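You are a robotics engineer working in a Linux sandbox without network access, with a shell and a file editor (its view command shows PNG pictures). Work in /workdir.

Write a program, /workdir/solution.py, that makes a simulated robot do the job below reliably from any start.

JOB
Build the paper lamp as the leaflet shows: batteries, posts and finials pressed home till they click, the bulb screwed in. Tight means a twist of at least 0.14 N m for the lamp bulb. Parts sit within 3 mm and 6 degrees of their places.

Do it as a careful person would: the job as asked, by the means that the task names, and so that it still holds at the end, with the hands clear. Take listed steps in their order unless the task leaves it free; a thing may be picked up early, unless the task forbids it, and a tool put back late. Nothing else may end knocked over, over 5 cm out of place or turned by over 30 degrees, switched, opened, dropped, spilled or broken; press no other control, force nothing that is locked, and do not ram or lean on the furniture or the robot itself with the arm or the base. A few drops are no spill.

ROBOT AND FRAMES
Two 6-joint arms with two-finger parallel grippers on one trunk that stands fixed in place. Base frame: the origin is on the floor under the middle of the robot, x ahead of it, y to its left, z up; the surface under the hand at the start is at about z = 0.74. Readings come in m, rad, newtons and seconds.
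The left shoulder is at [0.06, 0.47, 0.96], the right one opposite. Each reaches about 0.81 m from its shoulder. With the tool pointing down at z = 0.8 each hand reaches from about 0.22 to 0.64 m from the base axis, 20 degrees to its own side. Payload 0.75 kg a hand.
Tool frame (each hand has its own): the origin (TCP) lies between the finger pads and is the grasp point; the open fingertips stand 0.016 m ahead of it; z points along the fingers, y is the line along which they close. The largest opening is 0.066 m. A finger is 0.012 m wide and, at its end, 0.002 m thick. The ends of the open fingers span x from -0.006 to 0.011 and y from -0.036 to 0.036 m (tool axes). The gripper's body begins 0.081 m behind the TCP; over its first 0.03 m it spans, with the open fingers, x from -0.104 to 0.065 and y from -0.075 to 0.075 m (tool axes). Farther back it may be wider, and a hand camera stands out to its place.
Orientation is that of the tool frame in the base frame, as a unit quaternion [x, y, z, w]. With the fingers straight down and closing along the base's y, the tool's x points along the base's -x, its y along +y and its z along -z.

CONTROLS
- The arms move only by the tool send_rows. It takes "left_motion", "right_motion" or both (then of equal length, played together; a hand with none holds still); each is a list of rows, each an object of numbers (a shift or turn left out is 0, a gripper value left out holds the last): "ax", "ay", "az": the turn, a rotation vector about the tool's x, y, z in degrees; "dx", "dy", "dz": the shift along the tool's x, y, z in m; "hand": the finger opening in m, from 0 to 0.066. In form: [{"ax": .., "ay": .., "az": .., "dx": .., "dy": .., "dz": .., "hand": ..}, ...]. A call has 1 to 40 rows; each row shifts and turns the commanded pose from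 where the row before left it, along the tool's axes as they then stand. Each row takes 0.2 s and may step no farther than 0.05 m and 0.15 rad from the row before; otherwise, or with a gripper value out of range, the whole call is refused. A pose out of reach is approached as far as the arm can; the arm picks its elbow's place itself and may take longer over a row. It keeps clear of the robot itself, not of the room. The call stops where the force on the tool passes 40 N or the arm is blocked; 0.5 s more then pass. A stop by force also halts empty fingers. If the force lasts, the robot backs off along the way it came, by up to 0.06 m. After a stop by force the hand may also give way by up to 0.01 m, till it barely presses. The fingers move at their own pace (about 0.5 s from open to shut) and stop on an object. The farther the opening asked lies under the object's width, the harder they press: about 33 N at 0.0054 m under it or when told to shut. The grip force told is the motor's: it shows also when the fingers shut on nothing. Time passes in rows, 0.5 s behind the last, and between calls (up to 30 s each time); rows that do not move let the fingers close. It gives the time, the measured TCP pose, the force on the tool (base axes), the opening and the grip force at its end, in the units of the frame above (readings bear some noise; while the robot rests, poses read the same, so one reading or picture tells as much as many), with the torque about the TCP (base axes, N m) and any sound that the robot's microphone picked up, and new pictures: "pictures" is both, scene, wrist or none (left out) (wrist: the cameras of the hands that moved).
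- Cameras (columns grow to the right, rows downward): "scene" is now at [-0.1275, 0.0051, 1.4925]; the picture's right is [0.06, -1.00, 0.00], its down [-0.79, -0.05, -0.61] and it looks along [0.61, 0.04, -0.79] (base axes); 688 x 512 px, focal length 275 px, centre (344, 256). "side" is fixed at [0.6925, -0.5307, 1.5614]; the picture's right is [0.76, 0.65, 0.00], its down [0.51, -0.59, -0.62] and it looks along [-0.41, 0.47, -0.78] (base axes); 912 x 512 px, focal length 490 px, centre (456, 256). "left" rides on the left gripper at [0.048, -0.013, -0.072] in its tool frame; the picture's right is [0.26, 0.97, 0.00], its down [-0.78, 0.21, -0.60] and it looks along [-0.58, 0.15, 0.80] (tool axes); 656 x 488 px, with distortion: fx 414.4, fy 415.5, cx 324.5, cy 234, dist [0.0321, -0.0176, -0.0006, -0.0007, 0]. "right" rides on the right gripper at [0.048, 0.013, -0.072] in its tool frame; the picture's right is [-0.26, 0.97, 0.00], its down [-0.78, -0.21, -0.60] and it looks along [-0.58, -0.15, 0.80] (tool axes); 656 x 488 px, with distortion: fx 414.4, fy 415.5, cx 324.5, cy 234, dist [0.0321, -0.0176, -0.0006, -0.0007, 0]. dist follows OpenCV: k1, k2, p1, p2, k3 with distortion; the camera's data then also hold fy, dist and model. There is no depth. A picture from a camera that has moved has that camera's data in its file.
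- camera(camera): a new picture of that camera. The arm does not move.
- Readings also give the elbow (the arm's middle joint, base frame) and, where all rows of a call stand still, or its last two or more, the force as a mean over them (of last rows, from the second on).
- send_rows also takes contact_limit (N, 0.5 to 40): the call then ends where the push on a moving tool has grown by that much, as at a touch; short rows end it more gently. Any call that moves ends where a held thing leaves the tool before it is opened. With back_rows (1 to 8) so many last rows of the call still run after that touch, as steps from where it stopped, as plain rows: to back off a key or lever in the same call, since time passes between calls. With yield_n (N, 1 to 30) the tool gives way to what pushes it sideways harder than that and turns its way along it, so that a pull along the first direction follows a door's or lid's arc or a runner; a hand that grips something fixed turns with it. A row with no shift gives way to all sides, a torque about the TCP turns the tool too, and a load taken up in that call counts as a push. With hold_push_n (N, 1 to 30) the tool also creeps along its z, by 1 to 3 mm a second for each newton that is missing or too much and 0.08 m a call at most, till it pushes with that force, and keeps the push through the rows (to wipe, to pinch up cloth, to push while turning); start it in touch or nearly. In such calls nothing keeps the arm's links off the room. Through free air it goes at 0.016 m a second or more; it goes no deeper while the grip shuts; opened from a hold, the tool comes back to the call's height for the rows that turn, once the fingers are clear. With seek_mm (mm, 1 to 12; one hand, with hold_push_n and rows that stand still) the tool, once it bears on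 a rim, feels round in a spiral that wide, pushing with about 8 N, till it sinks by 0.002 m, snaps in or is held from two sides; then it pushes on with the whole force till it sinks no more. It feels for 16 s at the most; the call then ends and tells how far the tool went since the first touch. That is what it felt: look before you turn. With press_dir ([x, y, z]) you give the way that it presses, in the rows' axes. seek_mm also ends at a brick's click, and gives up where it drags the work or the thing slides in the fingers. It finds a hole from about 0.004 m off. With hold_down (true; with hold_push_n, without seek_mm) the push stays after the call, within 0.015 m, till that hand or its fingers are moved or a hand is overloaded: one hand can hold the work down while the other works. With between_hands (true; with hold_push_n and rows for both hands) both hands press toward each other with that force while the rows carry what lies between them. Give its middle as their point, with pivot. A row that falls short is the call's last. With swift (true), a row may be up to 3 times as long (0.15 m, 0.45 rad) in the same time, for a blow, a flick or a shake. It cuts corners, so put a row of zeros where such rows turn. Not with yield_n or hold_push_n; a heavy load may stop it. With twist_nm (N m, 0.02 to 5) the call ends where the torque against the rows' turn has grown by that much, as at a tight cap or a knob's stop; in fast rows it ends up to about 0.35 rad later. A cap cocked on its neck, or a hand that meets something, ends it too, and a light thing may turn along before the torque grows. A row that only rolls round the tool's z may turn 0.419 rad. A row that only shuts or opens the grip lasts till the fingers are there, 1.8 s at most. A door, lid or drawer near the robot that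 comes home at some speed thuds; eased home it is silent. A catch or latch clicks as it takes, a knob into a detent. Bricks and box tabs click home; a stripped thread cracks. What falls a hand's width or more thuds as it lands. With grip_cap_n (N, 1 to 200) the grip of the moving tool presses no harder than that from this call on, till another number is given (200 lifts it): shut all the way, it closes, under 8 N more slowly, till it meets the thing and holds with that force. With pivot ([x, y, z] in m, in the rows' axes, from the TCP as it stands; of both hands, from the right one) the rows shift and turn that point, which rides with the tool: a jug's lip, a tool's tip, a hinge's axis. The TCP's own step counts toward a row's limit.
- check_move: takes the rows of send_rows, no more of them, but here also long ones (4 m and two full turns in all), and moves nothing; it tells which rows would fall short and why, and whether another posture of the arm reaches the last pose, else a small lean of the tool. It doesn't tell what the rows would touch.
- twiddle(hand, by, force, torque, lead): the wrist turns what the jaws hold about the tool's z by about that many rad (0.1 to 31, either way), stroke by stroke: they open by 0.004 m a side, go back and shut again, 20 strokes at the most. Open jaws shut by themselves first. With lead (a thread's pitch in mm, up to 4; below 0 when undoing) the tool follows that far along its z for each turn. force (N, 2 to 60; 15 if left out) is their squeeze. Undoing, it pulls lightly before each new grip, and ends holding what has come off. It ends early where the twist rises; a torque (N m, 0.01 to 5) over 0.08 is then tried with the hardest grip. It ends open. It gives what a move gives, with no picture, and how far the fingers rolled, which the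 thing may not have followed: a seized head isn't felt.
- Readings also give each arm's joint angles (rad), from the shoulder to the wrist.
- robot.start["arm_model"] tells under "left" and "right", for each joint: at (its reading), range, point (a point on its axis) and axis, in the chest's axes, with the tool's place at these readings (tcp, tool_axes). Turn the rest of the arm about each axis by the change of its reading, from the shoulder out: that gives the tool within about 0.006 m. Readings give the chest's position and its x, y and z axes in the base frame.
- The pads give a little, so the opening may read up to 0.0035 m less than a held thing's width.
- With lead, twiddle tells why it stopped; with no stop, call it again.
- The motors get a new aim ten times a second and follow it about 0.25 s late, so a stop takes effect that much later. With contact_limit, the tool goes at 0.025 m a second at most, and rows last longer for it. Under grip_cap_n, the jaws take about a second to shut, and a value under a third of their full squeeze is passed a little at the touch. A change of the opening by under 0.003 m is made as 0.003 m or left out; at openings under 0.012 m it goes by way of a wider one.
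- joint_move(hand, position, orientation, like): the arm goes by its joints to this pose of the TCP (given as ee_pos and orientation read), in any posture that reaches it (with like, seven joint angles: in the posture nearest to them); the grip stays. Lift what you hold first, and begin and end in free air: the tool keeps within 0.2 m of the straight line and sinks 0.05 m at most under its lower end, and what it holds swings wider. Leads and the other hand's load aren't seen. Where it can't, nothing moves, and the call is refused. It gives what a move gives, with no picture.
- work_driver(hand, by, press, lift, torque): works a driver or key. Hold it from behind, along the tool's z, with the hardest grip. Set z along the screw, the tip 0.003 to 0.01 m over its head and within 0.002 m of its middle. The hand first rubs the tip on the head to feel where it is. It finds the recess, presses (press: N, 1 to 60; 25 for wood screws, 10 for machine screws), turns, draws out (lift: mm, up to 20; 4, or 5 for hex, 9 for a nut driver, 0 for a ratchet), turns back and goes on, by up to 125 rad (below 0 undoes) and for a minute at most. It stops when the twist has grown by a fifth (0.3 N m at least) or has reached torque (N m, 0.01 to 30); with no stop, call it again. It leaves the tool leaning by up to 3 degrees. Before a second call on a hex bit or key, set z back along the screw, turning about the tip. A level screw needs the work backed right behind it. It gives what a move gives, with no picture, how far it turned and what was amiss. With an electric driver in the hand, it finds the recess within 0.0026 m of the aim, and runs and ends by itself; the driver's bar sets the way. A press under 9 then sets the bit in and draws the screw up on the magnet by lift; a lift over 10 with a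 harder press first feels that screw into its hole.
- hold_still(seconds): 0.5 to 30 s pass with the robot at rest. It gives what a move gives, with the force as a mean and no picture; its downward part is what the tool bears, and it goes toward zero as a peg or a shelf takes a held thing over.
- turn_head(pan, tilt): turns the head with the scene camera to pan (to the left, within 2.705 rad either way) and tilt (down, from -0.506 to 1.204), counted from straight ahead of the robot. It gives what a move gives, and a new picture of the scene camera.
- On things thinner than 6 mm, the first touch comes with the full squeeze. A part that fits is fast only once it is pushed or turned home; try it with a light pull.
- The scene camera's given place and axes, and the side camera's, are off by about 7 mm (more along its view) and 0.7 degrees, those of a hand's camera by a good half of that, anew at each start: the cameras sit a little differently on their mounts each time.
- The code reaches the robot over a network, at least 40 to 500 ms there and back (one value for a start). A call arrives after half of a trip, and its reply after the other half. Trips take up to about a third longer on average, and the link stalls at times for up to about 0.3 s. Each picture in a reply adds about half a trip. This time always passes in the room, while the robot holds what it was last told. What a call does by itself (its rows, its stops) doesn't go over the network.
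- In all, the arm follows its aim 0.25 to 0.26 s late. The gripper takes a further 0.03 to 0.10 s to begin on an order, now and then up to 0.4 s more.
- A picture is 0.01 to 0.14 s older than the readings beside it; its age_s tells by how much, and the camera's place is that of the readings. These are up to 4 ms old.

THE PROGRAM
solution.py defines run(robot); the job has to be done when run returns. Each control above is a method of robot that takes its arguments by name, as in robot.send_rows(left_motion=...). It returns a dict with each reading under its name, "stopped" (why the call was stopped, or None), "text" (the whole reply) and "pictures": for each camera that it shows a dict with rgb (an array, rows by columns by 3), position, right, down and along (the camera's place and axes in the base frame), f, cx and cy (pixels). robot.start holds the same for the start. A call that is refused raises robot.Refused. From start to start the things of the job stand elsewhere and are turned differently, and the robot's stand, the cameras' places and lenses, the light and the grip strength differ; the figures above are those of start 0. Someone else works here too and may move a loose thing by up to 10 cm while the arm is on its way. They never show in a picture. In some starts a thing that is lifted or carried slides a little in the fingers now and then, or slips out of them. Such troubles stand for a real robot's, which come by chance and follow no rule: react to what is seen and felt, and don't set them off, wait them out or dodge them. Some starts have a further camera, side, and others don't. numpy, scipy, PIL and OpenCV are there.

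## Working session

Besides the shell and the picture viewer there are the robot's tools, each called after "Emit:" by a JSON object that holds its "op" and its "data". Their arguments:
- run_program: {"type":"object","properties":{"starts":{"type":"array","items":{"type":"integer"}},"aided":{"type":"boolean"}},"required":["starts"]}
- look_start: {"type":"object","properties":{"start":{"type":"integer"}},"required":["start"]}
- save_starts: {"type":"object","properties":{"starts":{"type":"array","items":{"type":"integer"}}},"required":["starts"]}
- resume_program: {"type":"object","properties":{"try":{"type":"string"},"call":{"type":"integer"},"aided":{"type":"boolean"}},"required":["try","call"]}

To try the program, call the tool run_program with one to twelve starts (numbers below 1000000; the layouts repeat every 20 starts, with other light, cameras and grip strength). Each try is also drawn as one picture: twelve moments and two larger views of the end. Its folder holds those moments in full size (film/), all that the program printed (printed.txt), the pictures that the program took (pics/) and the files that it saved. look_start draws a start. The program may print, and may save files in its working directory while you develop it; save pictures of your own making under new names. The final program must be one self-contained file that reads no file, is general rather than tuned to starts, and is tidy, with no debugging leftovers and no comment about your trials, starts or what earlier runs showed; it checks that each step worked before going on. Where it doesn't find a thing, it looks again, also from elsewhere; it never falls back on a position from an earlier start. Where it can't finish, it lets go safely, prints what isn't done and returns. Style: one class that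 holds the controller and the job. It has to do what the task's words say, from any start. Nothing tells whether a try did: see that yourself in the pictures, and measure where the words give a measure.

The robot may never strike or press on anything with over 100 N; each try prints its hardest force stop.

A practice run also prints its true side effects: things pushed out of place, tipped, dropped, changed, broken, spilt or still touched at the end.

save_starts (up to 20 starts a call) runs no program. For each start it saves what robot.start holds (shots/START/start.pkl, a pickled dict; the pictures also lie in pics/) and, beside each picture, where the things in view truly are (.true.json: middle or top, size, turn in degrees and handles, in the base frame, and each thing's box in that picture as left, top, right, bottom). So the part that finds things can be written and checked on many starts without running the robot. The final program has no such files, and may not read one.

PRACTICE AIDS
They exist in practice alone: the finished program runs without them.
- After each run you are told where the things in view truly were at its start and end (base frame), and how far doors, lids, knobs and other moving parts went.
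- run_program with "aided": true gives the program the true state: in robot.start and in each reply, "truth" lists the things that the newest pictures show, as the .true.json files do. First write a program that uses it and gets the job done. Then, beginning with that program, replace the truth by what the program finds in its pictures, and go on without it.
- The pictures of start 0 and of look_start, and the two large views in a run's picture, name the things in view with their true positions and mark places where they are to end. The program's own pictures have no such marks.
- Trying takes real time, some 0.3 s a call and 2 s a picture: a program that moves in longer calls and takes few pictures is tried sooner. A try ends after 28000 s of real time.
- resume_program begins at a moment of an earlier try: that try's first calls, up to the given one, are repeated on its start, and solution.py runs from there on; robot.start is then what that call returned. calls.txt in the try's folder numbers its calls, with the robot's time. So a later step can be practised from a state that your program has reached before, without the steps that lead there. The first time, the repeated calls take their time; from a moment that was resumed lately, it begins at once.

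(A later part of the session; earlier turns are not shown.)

```bash
cd /workdir; cat src/model.py; cat tools/sl.sh; cat tools/ocrop.py; cat tools/zoom.py
```

```text
# ---------------------------------------------------------------- the kit and the grippers

def box(x, y, z, sx, sy, sz, rounding=0.0):
    """A rounded box for keeping clear of: its middle, its inner half sizes and its rounding."""
    return [x, y, z, sx / 2 - rounding, sy / 2 - rounding, sz / 2 - rounding, rounding]


def model(name, solids, boxes, play=(0.001, 0.001, 0.001, 0.01, 0.01, 0.01), **traits):
    """A kind of thing: its looks, its boxes and its traits.

    A part has so much play in its holder. Lying about, it shows so much area of its colour within the radius of
    its heart, and has one of its rests: an attitude, the heart's height, and turns about the vertical."""
    return Record(**vars(shape(solids)), name=name, boxes=np.array(boxes), play=play, **traits)


# The kit's frame has its origin under the middle of the base, on top of the mat; x points away from the robot.
CORNERS = np.array([(1, 1), (1, -1), (-1, 1), (-1, -1)])
FLUSH = 0.0001
POST_STANDS = [(-0.155, 0.15 + 0.065 * k) for k in range(4)]
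PANEL_STANDS = [(-0.16, -0.15 - 0.06 * k) for k in range(4)]
RINGS = [(-0.155, 0.07, 0.013, 0.0075, 0.012), (-0.155, 0.015, 0.013, 0.0075, 0.012),
         (-0.155, -0.06, 0.015, 0.0072, 0.014)]
RAILS = [(0.0, 0.178), (0.0, 0.262)]
TABLE_TOP, BASE_TOP, SOCKET_TOP, PITCH = -0.008, 0.03, 0.045, 0.06
WELLS = [(0.038, 0.018), (0.038, -0.018)]
LYING, ALL_WAYS = ry(np.pi / 2), np.arange(24) * np.pi / 12
LEAFLET = pose(ry(0.45), (0.125, 0, 0))
PLATFORM = box(-0.132, 0, 0.616, 0.6, 1.4, 0.4, 0.02)

GROUND = model('ground', [
    block(0.2, 0, 0.93, 1.1, -0.03, TABLE_TOP, 'table', traced=False),
    block(-0.07, 0, 0.34, 0.82, -0.014, 0, 'mat', spacing=0.004137),
], [box(0.2, 0, -0.1 + TABLE_TOP, 1.1, 1.6, 0.2), box(-0.07, 0, -0.05, 0.34, 0.82, 0.1),
    box(0, 0.6, 0.04, 0.5, 0.3, 0.1)])

HOLDERS = model('holders', [
    *(block(x, y, 0.032, 0.032, -0.002, 0.018, 'pine') for x, y in POST_STANDS),
    *(block(x, y, 0.12, 0.016, -0.002, 0.02, 'pine') for x, y in PANEL_STANDS),
    *(block(x, y, 0.16, 0.01, -0.002, 0.012, 'pine') for x, y in RAILS),
    *(lathe(x, y, [(outer, -0.002), (outer, top)], 'pine') for x, y, outer, _, top in RINGS),
    *(lathe(x, y, [(inner, 0), (inner, top + FLUSH)], 'hole') for x, y, _, inner, top in RINGS),
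], [*(box(x, y, 0.009, 0.032, 0.032, 0.018) for x, y in POST_STANDS),
    *(box(x, y, 0.01, 0.12, 0.016, 0.02) for x, y in PANEL_STANDS),
    *(box(x, y, 0.006, 0.16, 0.01, 0.012) for x, y in RAILS),
    *(box(x, y, 0, a * outer, b * outer, 2 * top, 0.003)
      for x, y, outer, _, top in RINGS for a, b in ((2, 1.2), (1.2, 2)))])

BASE = model('base', [
    block(0, 0, 0.152, 0.152, 0, BASE_TOP, 'wood'),
    block(0, 0, 0.162, 0.162, 0, 0.009, 'wood'),
    *(block(x, y, 0.0126, 0.0126, 0.02, BASE_TOP + FLUSH, 'hole') for x, y in CORNERS * PITCH),
    *(lathe(x, y, [(0.0074, 0.02), (0.0074, BASE_TOP + FLUSH)], 'hole') for x, y in WELLS),
    lathe(0, 0, [(0.013, 0.02), (0.013, SOCKET_TOP)], 'white'),
    lathe(0, 0, [(0.0071, 0.02), (0.0071, SOCKET_TOP + FLUSH)], 'steel'),
    block(0.0223, 0, 0.0095, 0.05, 0.02, BASE_TOP + FLUSH, 'label'),
], [box(0, 0, 0.015, 0.152, 0.152, 0.03), box(0, 0, 0.0045, 0.162, 0.162, 0.009),
    box(0, 0, 0.03, 0.026, 0.026, 0.03, 0.004)],
    play=[0.001, 0.001, 0.0001, 0.0005, 0.0005, 0.005], heart=(0, 0, 0.03))


def rail(a, b):
    """One of the four rails that form a post's grooves, which flare at the top."""
    return loft([rectangle(a * inner, a * 0.01, b * inner, b * 0.01, z)
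                 for inner, z in ((0.0028, 0.017), (0.0028, 0.14), (0.005, 0.151))], 'wood')


POST = model('post', [
    loft([rectangle(-half, half, -half, half, z)
          for half, z in ((0.0045, 0.0005), (0.006, 0.0025), (0.006, 0.018))], 'wood'),
    *(rail(a, b) for a, b in CORNERS),
    block(0, 0, 0.01, 0.01, 0.017, 0.151, 'wood'),
    *(block(0, 0, *sides, 0.018, 0.14, 'hole', traced=False) for sides in ((0.0194, 0.0056), (0.0056, 0.0194))),
    lathe(0, 0, [(0.0039, 0.15), (0.0039, 0.1715), (0.002, 0.175)], 'wood', sides=16),
], [box(0, 0, 0.009, 0.012, 0.012, 0.018), box(0, 0, 0.084, 0.02, 0.02, 0.134),
    box(0, 0, 0.16, 0.008, 0.008, 0.03, 0.004)],
    play=[0.0003, 0.0003, 0.0003, 0.01, 0.01, 0.01], colour='wood', heart=(0, 0, 0.084), area=0.0035, radius=0.092,
    rests=[(LYING, 0.01, ALL_WAYS)])

PANEL = model('panel', [
    *(block(a * 0.0495, 0, 0.009, 0.005, 0, 0.134, 'wood') for a in (-1, 1)),
    *(block(0, 0, 0.104, 0.005, z, z + 0.0065, 'wood') for z in (0, 0.1275)),
    block(0, 0, 0.1, 0.002, 0.004, 0.13, 'paper', traced=False),
], [box(0, 0, 0.067, 0.108, 0.005, 0.134)],
    play=[0.001, 0.0005, 0.0003, 0.02, 0.001, 0.004], heart=(0, 0, 0.067), radius=0.055,
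    rests=[(np.eye(3), 0.067, [0])])

BARS = [(0.0607, 0, 0.0306, 0.152), (-0.0607, 0, 0.0306, 0.152),
        (0, 0.0607, 0.152, 0.0306), (0, -0.0607, 0.152, 0.0306)]
FRAME = model('frame', [
    *(block(*bar, 0, 0.012, 'wood') for bar in BARS),
    *(lathe(x, y, [(0.0047, 0.006), (0.0047, 0.012 + FLUSH)], 'hole', sides=16) for x, y in CORNERS * PITCH),
], [box(x, y, 0.006, sx, sy, 0.012) for x, y, sx, sy in BARS],
    play=[0.002, 0.002, 0.0002, 0.001, 0.001, 0.01], colour='wood', heart=(0, 0, 0.006), area=0.016, radius=0.108,
    rests=[(np.eye(3), 0.006, ALL_WAYS / 4), (np.eye(3), 0.018, ALL_WAYS / 4)])

BATTERY = model('battery', [
    lathe(0, 0, [(0.0068, 0), (0.0068, 0.0357)], 'green'),
    lathe(0, 0, [(0.0068, 0.0357), (0.0068, 0.0488)], 'copper'),
], [box(0, 0, 0.025, 0.014, 0.014, 0.05, 0.005)],
    colour='green', heart=(0, 0, 0.0185), area=0.0005, radius=0.032,
    rests=[(LYING, 0.007, ALL_WAYS), (np.eye(3), 0.0185, [0])])

BULB = model('bulb', [
    lathe(0, 0, [(0.0062, 0.001), (0.0062, 0.0136)], 'steel'),
    lathe(0, 0, [(0.0075, 0.0136), (0.0188, 0.0397), (0.0202, 0.046),
                 (0.0196, 0.0578), (0.0139, 0.0658), (0.004, 0.07)], 'white'),
], [box(0, 0, 0.05, 0.04, 0.04, 0.04, 0.02), box(0, 0, 0.032, 0.03, 0.03, 0.03, 0.015),
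    box(0, 0, 0.012, 0.014, 0.014, 0.024, 0.005)],
    colour='white', heart=(0, 0, 0.045), area=0.0015, radius=0.045,
    rests=[(ry(1.274), 0.0185, ALL_WAYS), (LYING, 0.02, ALL_WAYS), (np.eye(3), 0.046, [0])])

FINIAL = model('finial', [
    lathe(0, 0, [(0.0088, 0), (0.0088, 0.018), (0.006, 0.0212)], 'brass'),
    lathe(0, 0, [(0.0042, -FLUSH), (0.0042, 0.01)], 'hole', traced=False),
], [box(0, 0, 0.0105, 0.018, 0.018, 0.021, 0.006)],
    colour='brass', heart=(0, 0, 0.0103), area=0.00035, radius=0.014,
    rests=[(np.eye(3), 0.0103, [0]), (LYING, 0.009, ALL_WAYS), (rx(np.pi), 0.0109, [0])])

ROOF = model('roof', [
    block(0, 0, 0.088, 0.088, 0, 0.008, 'wood', traced=False),
    loft([rectangle(-half, half, -half, half, z)
          for half, z in ((0.049, 0.0078), (0.049, 0.0102), (0.016, 0.023))], 'wood'),
    lathe(0, 0, [(0.0079, 0.022), (0.0079, 0.041)], 'brass'),
    lathe(0, 0, [(0.0079, 0.04), (0.0099, 0.0418), (0.0099, 0.0424), (0.008, 0.044)], 'brass'),
], [box(0, 0, 0.006, 0.098, 0.098, 0.012), box(0, 0, 0.009, 0.075, 0.075, 0.018), box(0, 0, 0.012, 0.048, 0.048, 0.024),
    box(0, 0, 0.034, 0.018, 0.018, 0.02, 0.006)],
    colour='wood', heart=(0, 0, 0.012), area=0.008, radius=0.07,
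    rests=[(np.eye(3), 0.012, ALL_WAYS / 4)])

STOCK = [(FRAME, 1), (ROOF, 1), (POST, 4), (BULB, 1), (BATTERY, 2), (FINIAL, 4)]
STEPS = [BATTERY, BULB, POST, PANEL, FRAME, FINIAL, ROOF]
LAYOUT = [(BASE, pose()), (FRAME, shift(0, 0.22, 0.012)), *((POST, shift(x, y, 0.001)) for x, y in POST_STANDS),
          *((PANEL, pose(rx(-0.04), (x, y - 0.0005, 0))) for x, y in PANEL_STANDS)]


def finger(side):
    """A finger in the tool's frame, when the hand is shut."""
    def section(x0, x1, y0, y1, z):
        return rectangle(x0, x1, side * y0, side * y1, z)
    tip, middle = (-0.0015, 0.0086, 0.0, 0.002, 0.0159), (-0.016, 0.0167, 0.004, 0.0198, -0.025)
    root = [(-0.017, 0.0177, 0.0035, 0.0208, -0.0249), (-0.029, 0.034, 0.003, 0.021, -0.06),
            (-0.029, 0.034, 0.003, 0.021, -0.08)]
    return model('finger', [loft([section(*tip), section(*middle)], 'finger', spacing=0.00113),
                            loft([section(*ring) for ring in root], 'finger', traced=False)],
                 [box(0.0025, side * 0.003, 0.01, 0.014, 0.006, 0.012),
                  box(0.002, side * 0.007, -0.003, 0.023, 0.011, 0.014),
                  box(0.0005, side * 0.011, -0.018, 0.032, 0.016, 0.016),
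                  box(0.001, side * 0.013, -0.054, 0.056, 0.02, 0.056, 0.004)])


FINGERS = [finger(-1), finger(1)]
GRIPPER_BOXES = [box(0.002, 0, -0.097, 0.064, 0.15, 0.034), box(-0.083, 0, -0.115, 0.046, 0.046, 0.046, 0.008),
                 box(-0.045, 0, -0.125, 0.05, 0.036, 0.03), box(0, 0, -0.165, 0.07, 0.07, 0.14, 0.025),
                 box(0.048, 0, -0.081, 0.036, 0.052, 0.03, 0.008)]
GRIPPER = model('gripper', [block(x, y, 2 * (a + r), 2 * (b + r), z - c - r, z + c + r, 'finger', traced=False)
                            for x, y, z, a, b, c, r in GRIPPER_BOXES], GRIPPER_BOXES)


# ---------------------------------------------------------------- keeping clear

def shell(boxes, spacing, margin=0.0):
    """Spheres (x, y, z, radius) that cover the skin of rounded boxes."""
    spheres = []
    for *middle, a, b, c, rounding in boxes:
        halves = np.array([a, b, c])
        counts = np.where(halves < 0.25 * spacing, 1, np.ceil(2 * halves / spacing) + 1).astype(int)
        grid = np.stack(np.meshgrid(*(np.linspace(-1, 1, n) * (n > 1) for n in counts)), -1).reshape(-1, 3)
        grid = grid[((np.abs(grid) == 1) | (counts == 1)).any(1)]
        radius = rounding + (halves * (counts == 1)).max() + margin
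        spheres.append(np.c_[middle + grid * halves, np.full(len(grid), radius)])
    return np.vstack(spheres)


def finger_skin():
    """Points on the finger that lies toward the tool's y, when the hand is shut."""
    sections = np.array([(-0.075, -0.024, 0.028, 0.003, 0.022), (-0.05, -0.028, 0.032, 0.003, 0.022),
                         (-0.025, -0.016, 0.0175, 0.004, 0.02), (0.016, -0.002, 0.009, 0.0, 0.0025)])
    points = []
    for z in (0.016, 0.011, 0.006, 0.0, -0.007, -0.015, -0.025, -0.037, -0.05, -0.065):
        x0, x1, y0, y1 = (np.interp(z, sections[:, 0], column) for column in sections[:, 1:].T)
        points += [(x, y, z, 0.0) for x in np.linspace(x0, x1, 3 if z > -0.02 else 5) for y in (y0, y1)]
    return np.array(points)


FINGER_SKIN, GRIPPER_SKIN = finger_skin(), shell(GRIPPER_BOXES, 0.019, margin=0.004)


def fingers_skin(width):
    one = FINGER_SKIN + [0, width / 2, 0, 0]
    return np.vstack([one, one * [1, -1, 1, 1]])


def hand_boxes(T, width):
    fingers = [(T @ shift(0, side * width / 2, 0), one.boxes) for side, one in zip((-1, 1), FINGERS)]
    return [(T, GRIPPER.boxes)] + fingers


def moved(T, spheres):
    return np.c_[apply(T, spheres[:, :3]), spheres[:, 3]]


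def obstacles(placements):
    """Gathers pairs of a pose and its boxes for quick measuring."""
    axes = np.concatenate([np.tile(T[:3, :3], (len(boxes), 1, 1)) for T, boxes in placements])
    middle = np.vstack([apply(T, np.asarray(boxes)[:, :3]) for T, boxes in placements])
    sizes = np.vstack([np.asarray(boxes)[:, 3:] for _, boxes in placements])
    extent = np.einsum('mij,mj->mi', np.abs(axes), sizes[:, :3]) + sizes[:, 3:]
    return Record(axes=axes, origin=np.einsum('mi,mij->mj', middle, axes), half=sizes[:, :3], rounding=sizes[:, 3],
                  low=middle - extent, high=middle + extent)


def gap(spheres, things, enough=0.05):
    """The least distance between the spheres and the obstacles, up to what is enough."""
    centres, radii = spheres[:, :3], spheres[:, 3:]
    near = ((things.low < (centres + radii).max(0) + enough) & (things.high > (centres - radii).min(0) - enough)).all(1)
    if not near.any():
        return enough
    out = np.abs(centres @ things.axes[near] - things.origin[near, None]) - things.half[near, None]
    x, y, z = out.transpose(2, 0, 1)
    outside = np.sqrt(np.maximum(x, 0) ** 2 + np.maximum(y, 0) ** 2 + np.maximum(z, 0) ** 2)
    distance = outside + np.minimum(np.maximum(np.maximum(x, y), z), 0) - things.rounding[near, None] - radii.T
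    return min(distance.min(), enough)
#!/bin/bash
echo "== $1"; awk -F'[][ ]' -v a=$2 -v b=$3 '$2>=a && $2<=b' /workdir/runs/$1/dev.txt | grep -vE "CHECKPOINT${4:+|$4}" | cut -c1-190
# ocrop.py cols size zoom run:shot:hand[:du:dv] ... (overlays)
import sys,cv2,numpy as np
exec(open('/workdir/src/draw.py').read())
cols=int(sys.argv[1]); S=int(sys.argv[2]); Z=float(sys.argv[3]); ims=[]; labs=[]
for a in sys.argv[4:]:
    p=a.split(':'); h={'l':'left','r':'right'}[p[2]]
    im=cv2.imread(f'/workdir/runs/{p[0]}/see{int(p[1]):03d}_{h}.jpg'); du,dv=(int(p[3]),int(p[4])) if len(p)>3 else (0,0)
    im=cv2.getRectSubPix(im,(int(S*1.5),int(S*1.5)),(1.5*(331+du),1.5*(254+dv))) if S else im
    ims.append(cv2.resize(im,None,fx=Z/1.5,fy=Z/1.5,interpolation=cv2.INTER_CUBIC if Z>1.5 else cv2.INTER_AREA)); labs.append(a[4:])
sheet(ims,cols,labels=labs)
exec(open('/workdir/tools/base.py').read())
# zoom on the focus part: args run:shot:hand:kindname[:index]
run_items=sys.argv[3:]; S=float(sys.argv[2]); ims=[];labs=[]
for a in run_items:
    run,shot,h,name=a.split(':')[:4]; L=[e for e in pickle.load(open(f'/workdir/runs/{run}/log.pkl','rb')) if e.get('shot')==int(shot)][0]
    v=[v for v in L['views'] if v['h'][0]==h][0]
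    tools=[T for n,T in v['bodies'] if n=='gripper']
    T=min([T for n,T in v['bodies'] if n==name],key=lambda T:min(np.linalg.norm(apply(T,globals()[name.upper()].heart)-G[:3,3]) for G in tools))
    z=float(a.split(':')[4]) if len(a.split(':'))>4 else 0.005
    p=apply(inverse(v['C']),apply(T,(0,0,z))); uv=p[:2]/p[2]*415+[324,233.5]
    im=cv2.imread(f"/workdir/runs/{run}/see{int(shot):03d}_{v['h']}.jpg")[::-1,::-1].copy(); r=int(1.5*S*1e-3*415/p[2])
    c=cv2.resize(cv2.getRectSubPix(im,(r,r),tuple(map(float,1.5*uv))),(380,380),interpolation=cv2.INTER_CUBIC)
    up=v['C'][2,:2]; 
    ims.append(c[::-1,::-1].copy() if up[1]>0 else c); labs.append(a[9:]+f' {p[2]:.2f}')
sheet(ims,int(sys.argv[1]),labels=labs)
```

```bash
cd /workdir; grep -n "SETBACK" runs/026_start416/dev.txt runs/026_start417/dev.txt runs/026_start409/dev.txt runs/026_start434/dev.txt | cut -c1-160
```

```text
runs/026_start416/dev.txt:161:[184 386] SETBACK the battery does not go down
runs/026_start416/dev.txt:167:[190 395] SETBACK the base is not where it was
runs/026_start416/dev.txt:257:[300 616] SETBACK the left arm was stopped
runs/026_start416/dev.txt:441:[542 1084] SETBACK the panel is not where it was
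runs/026_start416/dev.txt:447:[550 1110] SETBACK the panel is not where it was
runs/026_start416/dev.txt:453:[557 1138] SETBACK the panel is not where it was
runs/026_start416/dev.txt:459:[564 1160] SETBACK the panel is not where it was
runs/026_start416/dev.txt:465:[571 1184] SETBACK the panel is not where it was
runs/026_start416/dev.txt:471:[579 1208] SETBACK the panel is not where it was
runs/026_start416/dev.txt:477:[587 1230] SETBACK the panel is not where it was
runs/026_start416/dev.txt:483:[595 1258] SETBACK the panel is not where it was
runs/026_start416/dev.txt:489:[602 1282] SETBACK the panel is not where it was
runs/026_start416/dev.txt:495:[610 1304] SETBACK the panel is not where it was
runs/026_start417/dev.txt:88:[105 167] SETBACK the battery has turned in the jaws
runs/026_start417/dev.txt:136:[154 218] SETBACK no battery is within reach
runs/026_start417/dev.txt:138:[154 218] SETBACK no battery is within reach
runs/026_start417/dev.txt:140:[154 218] SETBACK no battery is within reach
runs/026_start417/dev.txt:143:[160 238] SETBACK no battery is within reach
runs/026_start417/dev.txt:145:[160 238] SETBACK no battery is within reach
runs/026_start417/dev.txt:147:[160 238] SETBACK no battery is within reach
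runs/026_start417/dev.txt:149:[160 238] SETBACK no battery is within reach
runs/026_start417/dev.txt:886:[1026 1613] SETBACK the finial lies another way round than it seemed
runs/026_start409/dev.txt:627:[766 1208] SETBACK the finial is not where it was
runs/026_start409/dev.txt:704:[846 1333] SETBACK the finial lies another way round than it seemed
runs/026_start409/dev.txt:838:[971 1491] SETBACK the roof does not go in
runs/026_start409/dev.txt:928:[1052 1568] SETBACK the roof does not go in
runs/026_start409/dev.txt:1045:[1157 1693] SETBACK the roof does not go in
runs/026_start434/dev.txt:359:[472 886] SETBACK the panel is not where it was
runs/026_start434/dev.txt:615:[768 1460] SETBACK the finial lies another way round than it seemed
runs/026_start434/dev.txt:912:[1028 1927] SETBACK the roof does not go in
runs/026_start434/dev.txt:1025:[1098 2008] SETBACK the roof does not go in
runs/026_start434/dev.txt:1112:[1161 2101] SETBACK the roof does not go in
```

```bash
cd /workdir; sed -n 1,330p src/core.py
```

```text
# ---------------------------------------------------------------- the controller and the job

TABLE_HEIGHT = 0.749
ROOT, ZERO, FLEX, WOBBLE = slice(0, 6), slice(6, 12), slice(12, 15), slice(15, 21)
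WOBBLE_SIGMAS = np.array([0.0005] * 3 + [0.002] * 3)
FIT_FLOOR = np.array([0.0001] * 3 + [0.0007] * 3)
SURVEY = [(-0.03, 0.05, 0.33, 0.7, 1.0), (0, 0, 0.25, 1.5, 0.9), (0, 0, 0.25, 0.0, 0.8), (-0.15, 0, 0.28, 0.4, 1.3),
          (-0.15, 0.25, 0.33, 0.0, 1.45), (-0.02, 0.25, 0.3, -0.5, 1.1), (-0.02, 0.33, 0.3, 1.0, 1.1)]
MEETING_PLACES = [(x, y, z) for x in (-0.16, -0.08) for y in (-0.06, 0.04) for z in (0.08, 0.16, 0.24)]
PARKED = np.array([0.75, -0.45, 1.75, 0.0, 1.65, 0.4])
REST_FORCE, NEARLY_STRAIGHT, MOST_LAG = 2.5, 0.8, 0.02


def camera_pose(picture):
    u, _, vt = np.linalg.svd(np.array([picture['right'], picture['down'], picture['along']]).T)
    return pose(u @ vt, picture['position'])


def bore_agrees(view, T):
    """1 if the end that a finial at T shows is open or shut as it should be, -1 if not, 0 if it shows neither end."""
    seen = inverse(placed(view.camera)) @ T
    eye = inverse(seen)[:3, 3] - FINIAL.heart
    if abs(eye[2]) < 0.3 * np.linalg.norm(eye):
        return 0
    circle, end = np.c_[np.cos(ALL_WAYS), np.sin(ALL_WAYS), 0 * ALL_WAYS], UP * 0.0212 * (eye[2] > 0)
    middle, rim = (np.median(sample(view.tone, pixels(view, apply(seen, end + r * circle)))[:, 2])
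                   for r in (0.002, 0.0053))
    return 1 if (rim - middle > 0.45) == (eye[2] < 0) else -1


class LampBuilder:
    def __init__(self, robot):
        self.robot = robot
        self.rng = np.random.default_rng(0)
        self.covariance = np.zeros((0, 0))
        self.frames = []
        self.stand = shift(-0.5, 0, -TABLE_HEIGHT)
        self.arms = self.left, self.right = [self.make_arm(name) for name in SIDE]
        self.fixtures = [node(model=GROUND), node(model=HOLDERS)]
        self.parts = []
        self.base = None
        self.clicked = False
        self.setbacks = 0
        self.berth = 0.018
        self.take_readings(robot.start)

    # ------------------------------------------------------------ what is known, and how well

    def enlist(self, covariance):
        """Makes room in the filter for further unknowns and tells where they are."""
        slot = len(self.covariance) + np.arange(len(covariance))
        self.covariance = np.pad(self.covariance, (0, len(slot)))
        self.covariance[np.ix_(slot, slot)] = covariance
        return slot

    def doubt(self, frame, covariance):
        """Forgets how well the place of a frame was known."""
        if frame.slot is None:
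            frame.slot = self.enlist(covariance)
            self.frames.append(frame)
        self.covariance[frame.slot] = self.covariance[:, frame.slot] = 0
        self.covariance[np.ix_(frame.slot, frame.slot)] = covariance + 1e-10 * np.eye(6)

    def loosen(self, frame, covariance):
        """Allows for a frame having moved a little."""
        self.covariance[np.ix_(frame.slot, frame.slot)] += covariance

    def make_arm(self, name):
        start, side = self.robot.start, SIDE[name]
        build = start['arm_model'][name]
        shoulder = shift(*np.add(start['chest position'], build['point'][1]))
        read = pose(Rotation.from_quat(start[name + '_orientation']).as_matrix(), start[name + '_ee_pos'])
        read[:3, :3] = forward(side, np.delete(build['at'], 2))[:3, :3]
        mount = inverse(read) @ camera_pose(start['pictures'][name])
        tool = node(model=GRIPPER)
        arm = Record(name=name, side=side, shoulder=shoulder, mount=mount, tool=tool, camera=node(mount.copy(), tool),
                     fingers=[node(parent=tool, model=one) for one in FINGERS], errors=np.zeros(21),
                     joints=np.delete(build['at'], 2), aim=np.delete(build['at'], 2), drift=np.inf, width=OPEN,
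                     learnt=np.zeros((2, 6)), usual=np.zeros((2, 6)), held=None, course=[], jaws=None, stuck=0)
        arm.slot = self.enlist(variances([0.014, 0.014, 0.005], [0.008, 0.008, 0.012],
                                         [0.018, 0.01, 0.01, 0.04, 0.025, 0.03], [0.003, 0.01, 0.01], WOBBLE_SIGMAS))
        self.doubt(arm.camera, variances([0.0035] * 3, [0.006] * 3))
        return arm

    def root(self, arm):
        return self.stand @ arm.shoulder @ nudge(arm.errors[ROOT])

    def joint_errors(self, arm, q):
        return arm.errors[ZERO] + np.r_[0, 0, arm.errors[FLEX] * weight_torques(arm.side, q)[2:5], 0]

    def tool_at(self, arm, q):
        """Where the tool truly is when the joints read so."""
        return self.root(arm) @ forward(arm.side, q + self.joint_errors(arm, q)) @ nudge(arm.errors[WOBBLE])

    def joints_for(self, arm, T):
        """What the joints read when the tool truly is there."""
        true = backward(arm.side, inverse(self.root(arm)) @ T @ inverse(nudge(arm.errors[WOBBLE])))
        read = true - self.joint_errors(arm, true - arm.errors[ZERO])
        return read if true[2] > ELBOW_OFFSET + 0.05 else np.r_[read[:2], 0, read[3:]]

    def set_joints(self, arm, q):
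        """Takes a new reading of the joints; what was learnt of the tool's small local error fades with the way."""
        kept = np.exp(-np.abs(q - arm.joints).max() / 0.5 - 0.02)
        slot = arm.slot[WOBBLE]
        arm.errors[WOBBLE] *= kept
        self.covariance[slot] *= kept
        self.covariance[:, slot] *= kept
        self.covariance[slot, slot] += (1 - kept ** 2) * WOBBLE_SIGMAS ** 2
        arm.joints = q
        arm.tool.T = self.tool_at(arm, q)

    def listen(self, reply):
        for line in reply.get('text', '').splitlines():
            for sound in line.partition('heard:')[2].replace(',', ' ').split():
                self.clicked = 'snap' in sound or 'click' in sound or (self.clicked and 'pop' not in sound)

    def take_readings(self, reply):
        self.listen(reply)
        for arm in self.arms:
            q = np.delete(reply[arm.name + '_joint angles'], 2)
            miss = reply[arm.name + '_ee_pos'] - (arm.shoulder @ forward(arm.side, q))[:3, 3]
            J = jacobian(arm.side, q)[:3]
            self.set_joints(arm, q + J.T @ np.linalg.solve(J @ J.T + 0.003 * np.eye(3), miss))
            arm.width = reply[arm.name + '_grip_width']
            for side, one in zip((-1, 1), arm.fingers):
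                one.T = shift(0, side * arm.width / 2, 0)

    def sensitivity(self, free):
        """How a step of each of these frames follows from the filter's unknowns."""
        G = np.zeros((6 * len(free), len(self.covariance)))
        for k, frame in enumerate(free):
            rows = G[6 * k:6 * k + 6]
            arm = next((arm for arm in self.arms if arm.tool is frame), None)
            if arm is None:
                rows[:, frame.slot] = np.eye(6)
                continue
            q = arm.joints + self.joint_errors(arm, arm.joints)
            T = forward(arm.side, q)
            J = adjoint(pose(T[:3, :3].T)) @ jacobian(arm.side, q)
            rows[:, arm.slot] = np.c_[adjoint(inverse(T)), J, (J * weight_torques(arm.side, q))[:, 2:5], np.eye(6)]
        return G

    def uncertainty(self, free):
        G = self.sensitivity(free)
        return G @ self.covariance @ G.T

    def absorb(self, free, start, posterior):
        """Takes a fit of the free frames, begun at these poses, into the filter."""
        G = self.sensitivity(free)
        prior, unit = G @ self.covariance @ G.T, np.eye(len(G))
        step = np.concatenate([offset(T, frame.T) for T, frame in zip(start, free)])
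        information = np.linalg.inv(posterior) - np.linalg.inv(prior)
        floor = np.linalg.inv(unit + information * np.tile(FIT_FLOOR, len(free)) ** 2)
        gain = self.covariance @ G.T @ np.linalg.inv(unit + floor @ information @ prior) @ floor
        change = gain @ np.linalg.solve(posterior, step)
        self.covariance -= gain @ information @ G @ self.covariance
        self.covariance = (self.covariance + self.covariance.T) / 2
        for T, frame in zip(start, free):
            frame.T = T
        for frame in self.frames:
            frame.T = frame.T @ nudge(change[frame.slot])
        for arm in self.arms:
            arm.errors += change[arm.slot]
            arm.tool.T = self.tool_at(arm, arm.joints)

    def holder(self, part):
        return next((arm for arm in self.arms if arm.held is part), None)

    def add_part(self, kind, T, covariance, loose=False):
        part = node(T, model=kind)
        vars(part).update(loose=loose, origin=T, astray=False, missed=0, clicked=False, pushes=0, done=False)
        self.doubt(part, covariance)
        self.parts.append(part)
        return part

    def resting_doubt(self, kind, T, across, turn):
        """The covariance of a part that rests on something level."""
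        A = adjoint(inverse(T) @ pose(at=apply(T, kind.heart)))
        return A @ variances(across, across, 0.001, 0.04, 0.04, turn) @ A.T

    def pad_doubt(self, part, slide, turn, across=0.0001, twist=0.002):
        """The covariance of a part that may have slid and turned between the pads."""
        A = adjoint(inverse(part.T) @ shift(*PAD))
        return A @ variances(slide, across, slide, twist, turn, twist) @ A.T

    # ------------------------------------------------------------ seeing

    def bodies(self):
        return self.fixtures + self.parts + [body for arm in self.arms for body in (arm.tool, *arm.fingers)]

    def snap(self, arm):
        reply = self.robot.camera(camera=arm.name)
        self.listen(reply)
        picture = reply['pictures'][arm.name]
        self.set_joints(arm, backward(arm.side, inverse(arm.shoulder) @ camera_pose(picture) @ inverse(arm.mount)))
        view = make_view(picture, arm.camera)
        view.arm = arm
        return view

    def scene(self, view, traced=(), without=None):
        return view, [body for body in self.bodies() if body is not view.arm.tool and body is not without], traced

    def refit(self, scenes, free, sought=(), least=0.4, reaches=(6, 4, 2.5)):
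        """Fits the free frames to the scenes, and keeps the fit if the pictures bear it out.

        Each of sought is a frame that may be far off, with the bodies by which it is found."""
        start, covariance = [frame.T.copy() for frame in free], self.uncertainty(free)
        for frame, marks in sought:
            sights = [edges(view, shown, [body for body in shown if marks(body)]) for view, shown, _ in scenes]
            search(sights, [frame], self.uncertainty([frame]), self.rng)
        result = fit(scenes, free, start, covariance, reaches)
        steady = self.fixtures + [part for part in self.parts if not part.loose]
        result.good = max(support(result)[0], support(result, steady)[0]) > least
        if result.good:
            self.absorb(free, start, result.covariance)
        else:
            for T, frame in zip(start, free):
                frame.T = T
        return result

    def register(self, views, focus=()):
        """Improves the places of the hands and the parts by these views; those in focus may be far off.

        A loose part that fails to show twice running has been moved."""
        landmarks = self.fixtures + [part for part in self.parts if not self.holder(part) and not among(part, focus)]
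        sought = [(view.arm.tool, lambda body: among(body, landmarks)) for view in views
                  if np.diag(self.uncertainty([view.arm.tool]))[3:].max() > 0.006 ** 2]
        sought += [(part, lambda body, part=part: body is part) for part in focus]
        scenes = [self.scene(view, self.fixtures + self.parts + self.other(view.arm).fingers) for view in views]
        free = [arm.tool for arm in self.arms] + [view.camera for view in views] + self.parts
        result = self.refit(scenes, free, sought)
        for part in self.parts:
            share, amount = support(result, [part])
            if result.good and amount > 12 and part.loose and not self.holder(part):
                part.missed = part.missed + 1 if share < 0.12 else 0
                part.astray = part.astray or part.missed > 1
        return result

    def pin_down(self, arms, part, rivals, nearly):
        """Fits a part to new pictures, and tries rival poses while that is poorly borne out.

        A rival is the share that makes it needless, the pose and its doubt. One that wins is known nearly."""
        views = [self.snap(arm) for arm in arms]
        result = self.register(views, [part])
        scenes = [self.scene(view, [body for body in self.parts if rides_on(body, part)]) for view in views]
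        for enough, T, doubt in rivals:
            share, amount = support(result, [part])
            if share > enough:
                break
            kept, part.T = part.T, T
            search([edges(*scene) for scene in scenes], [part], doubt, self.rng)
            better, more = support(fit(scenes, [part], [T], doubt), [part])
            self.note('rival', share, amount, better, more, (offset(kept, part.T) * 1e3).round(1))
            if better > max(share + 0.1, 0.45) and more > 0.6 * amount:
                self.note('JUMP')
                self.doubt(part, nearly)
                result = self.register(views, [part])
            else:
                part.T = kept
        return result

    def measure_mount(self, arm):
        """Finds how the camera sits on the hand from the outlines of the fingers at several openings."""
        scenes = []
        for width in (0.02, 0.04, OPEN):
            self.send(arm, [{'hand': width}])
            fingers = [node(one.T, arm.tool, one.model) for one in arm.fingers]
            scenes.append((self.snap(arm), fingers, fingers))
        for _ in range(4):
            if self.refit(scenes, [arm.camera], [(arm.camera, lambda body: True)], 0.7, (10, 6, 4, 2.5)).good:
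                break

    def look(self, *arms, focus=()):
        return self.register([self.snap(arm) for arm in arms], focus)

    @staticmethod
    def borne_out(result, part, least, if_hidden=False):
        share, amount = support(result, [part])
        return result.good and (share > least if amount > 6 else if_hidden)

    def wanted(self):
        return [kind for kind, count in STOCK if sum(part.model is kind for part in self.parts) < count]

    def landing(self, eye, ray):
        """Where a line of sight passes just over the base, the mat or the table, and the height of that ground."""
        for ground, middle, half in ((BASE_TOP, self.base.T, (0.076, 0.076)), (0.0, shift(-0.07, 0, 0), (0.17, 0.41))):
            spot = eye + ray * (ground + 0.01 - eye[2]) / min(ray[2], -1e-6)
            if (np.abs(apply(inverse(middle), spot)[:2]) < half).all():
                return spot, ground
        return spot, TABLE_TOP

    def balance(self, view):
        """Sets the view's white balance by the mat. Gives a grid of pixels, with the model's material and body."""
        grid = np.stack(np.meshgrid(*(np.arange(1.0, n - 1, 3) for n in view.size)), -1)
        shown = cast(view, self.scene(view)[1], grid.reshape(-1, 2))
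        _, material, _, owner = (a.reshape(*grid.shape[:2], -1)[..., 0] for a in shown)
        mat = material == MATERIAL['mat']
        view.balance = np.median(sample(view.tone, grid)[mat], 0) if mat.sum() > 300 else None
        return grid, material, owner

    def discover(self, view):
        """Seeks the missing parts in patches of their colour that the model does not explain."""
        C = placed(view.camera)
        for kind in self.wanted():
            grid, material, owner = self.balance(view)
            if view.balance is None:
                return
            on_base = (owner == len(self.fixtures)) & (material == MATERIAL['wood']) & (kind.colour != 'wood')
            mask = unlikeness(view, grid).argmin(-1) == MATERIAL[kind.colour]
            mask &= on_base | np.isin(material, (MATERIAL['mat'], MATERIAL['table']))
            mask = cv2.morphologyEx(mask.astype(np.uint8), cv2.MORPH_OPEN, np.ones((2, 2), np.uint8), anchor=(0, 0))
            _, _, stats, middles = cv2.connectedComponentsWithStats(mask)
            for area, middle in sorted(zip(stats[1:, 4], middles[1:] * 3 + 2.5), key=lambda patch: -patch[0])[:12]:
                ray = C[:3, :3] @ np.r_[(middle - view.centre) / view.f, 1]
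                spot, _ = self.landing(C[:3, 3], ray)
                size = area * (3 * (spot - C[:3, 3]) @ C[:3, 2] / view.f[0]) ** 2 / kind.area
                on_bench = -0.3 < spot[0] < 0.16 and -0.55 < spot[1] < 0.45
                if on_bench and 0.25 < size < 2.5 and among(kind, self.wanted()):
                    best = self.guesses(view, kind, ray)[0]
                    if best.share > 0.62:
                        self.drop_doubles(kind, best.T)
                        self.add_part(kind, best.T, self.resting_doubt(kind, best.T, 0.0015, 0.05), loose=True)

    def drop_doubles(self, kind, T):
        """Forgets smaller loose parts that would lie within a part at T: they were bits of it."""
        things = obstacles([(T, kind.boxes)])
        self.parts = [part for part in self.parts if not part.loose or part.model.radius >= kind.radius
                      or gap(np.r_[apply(placed(part), part.model.heart), 0][None], things) > 0]
```

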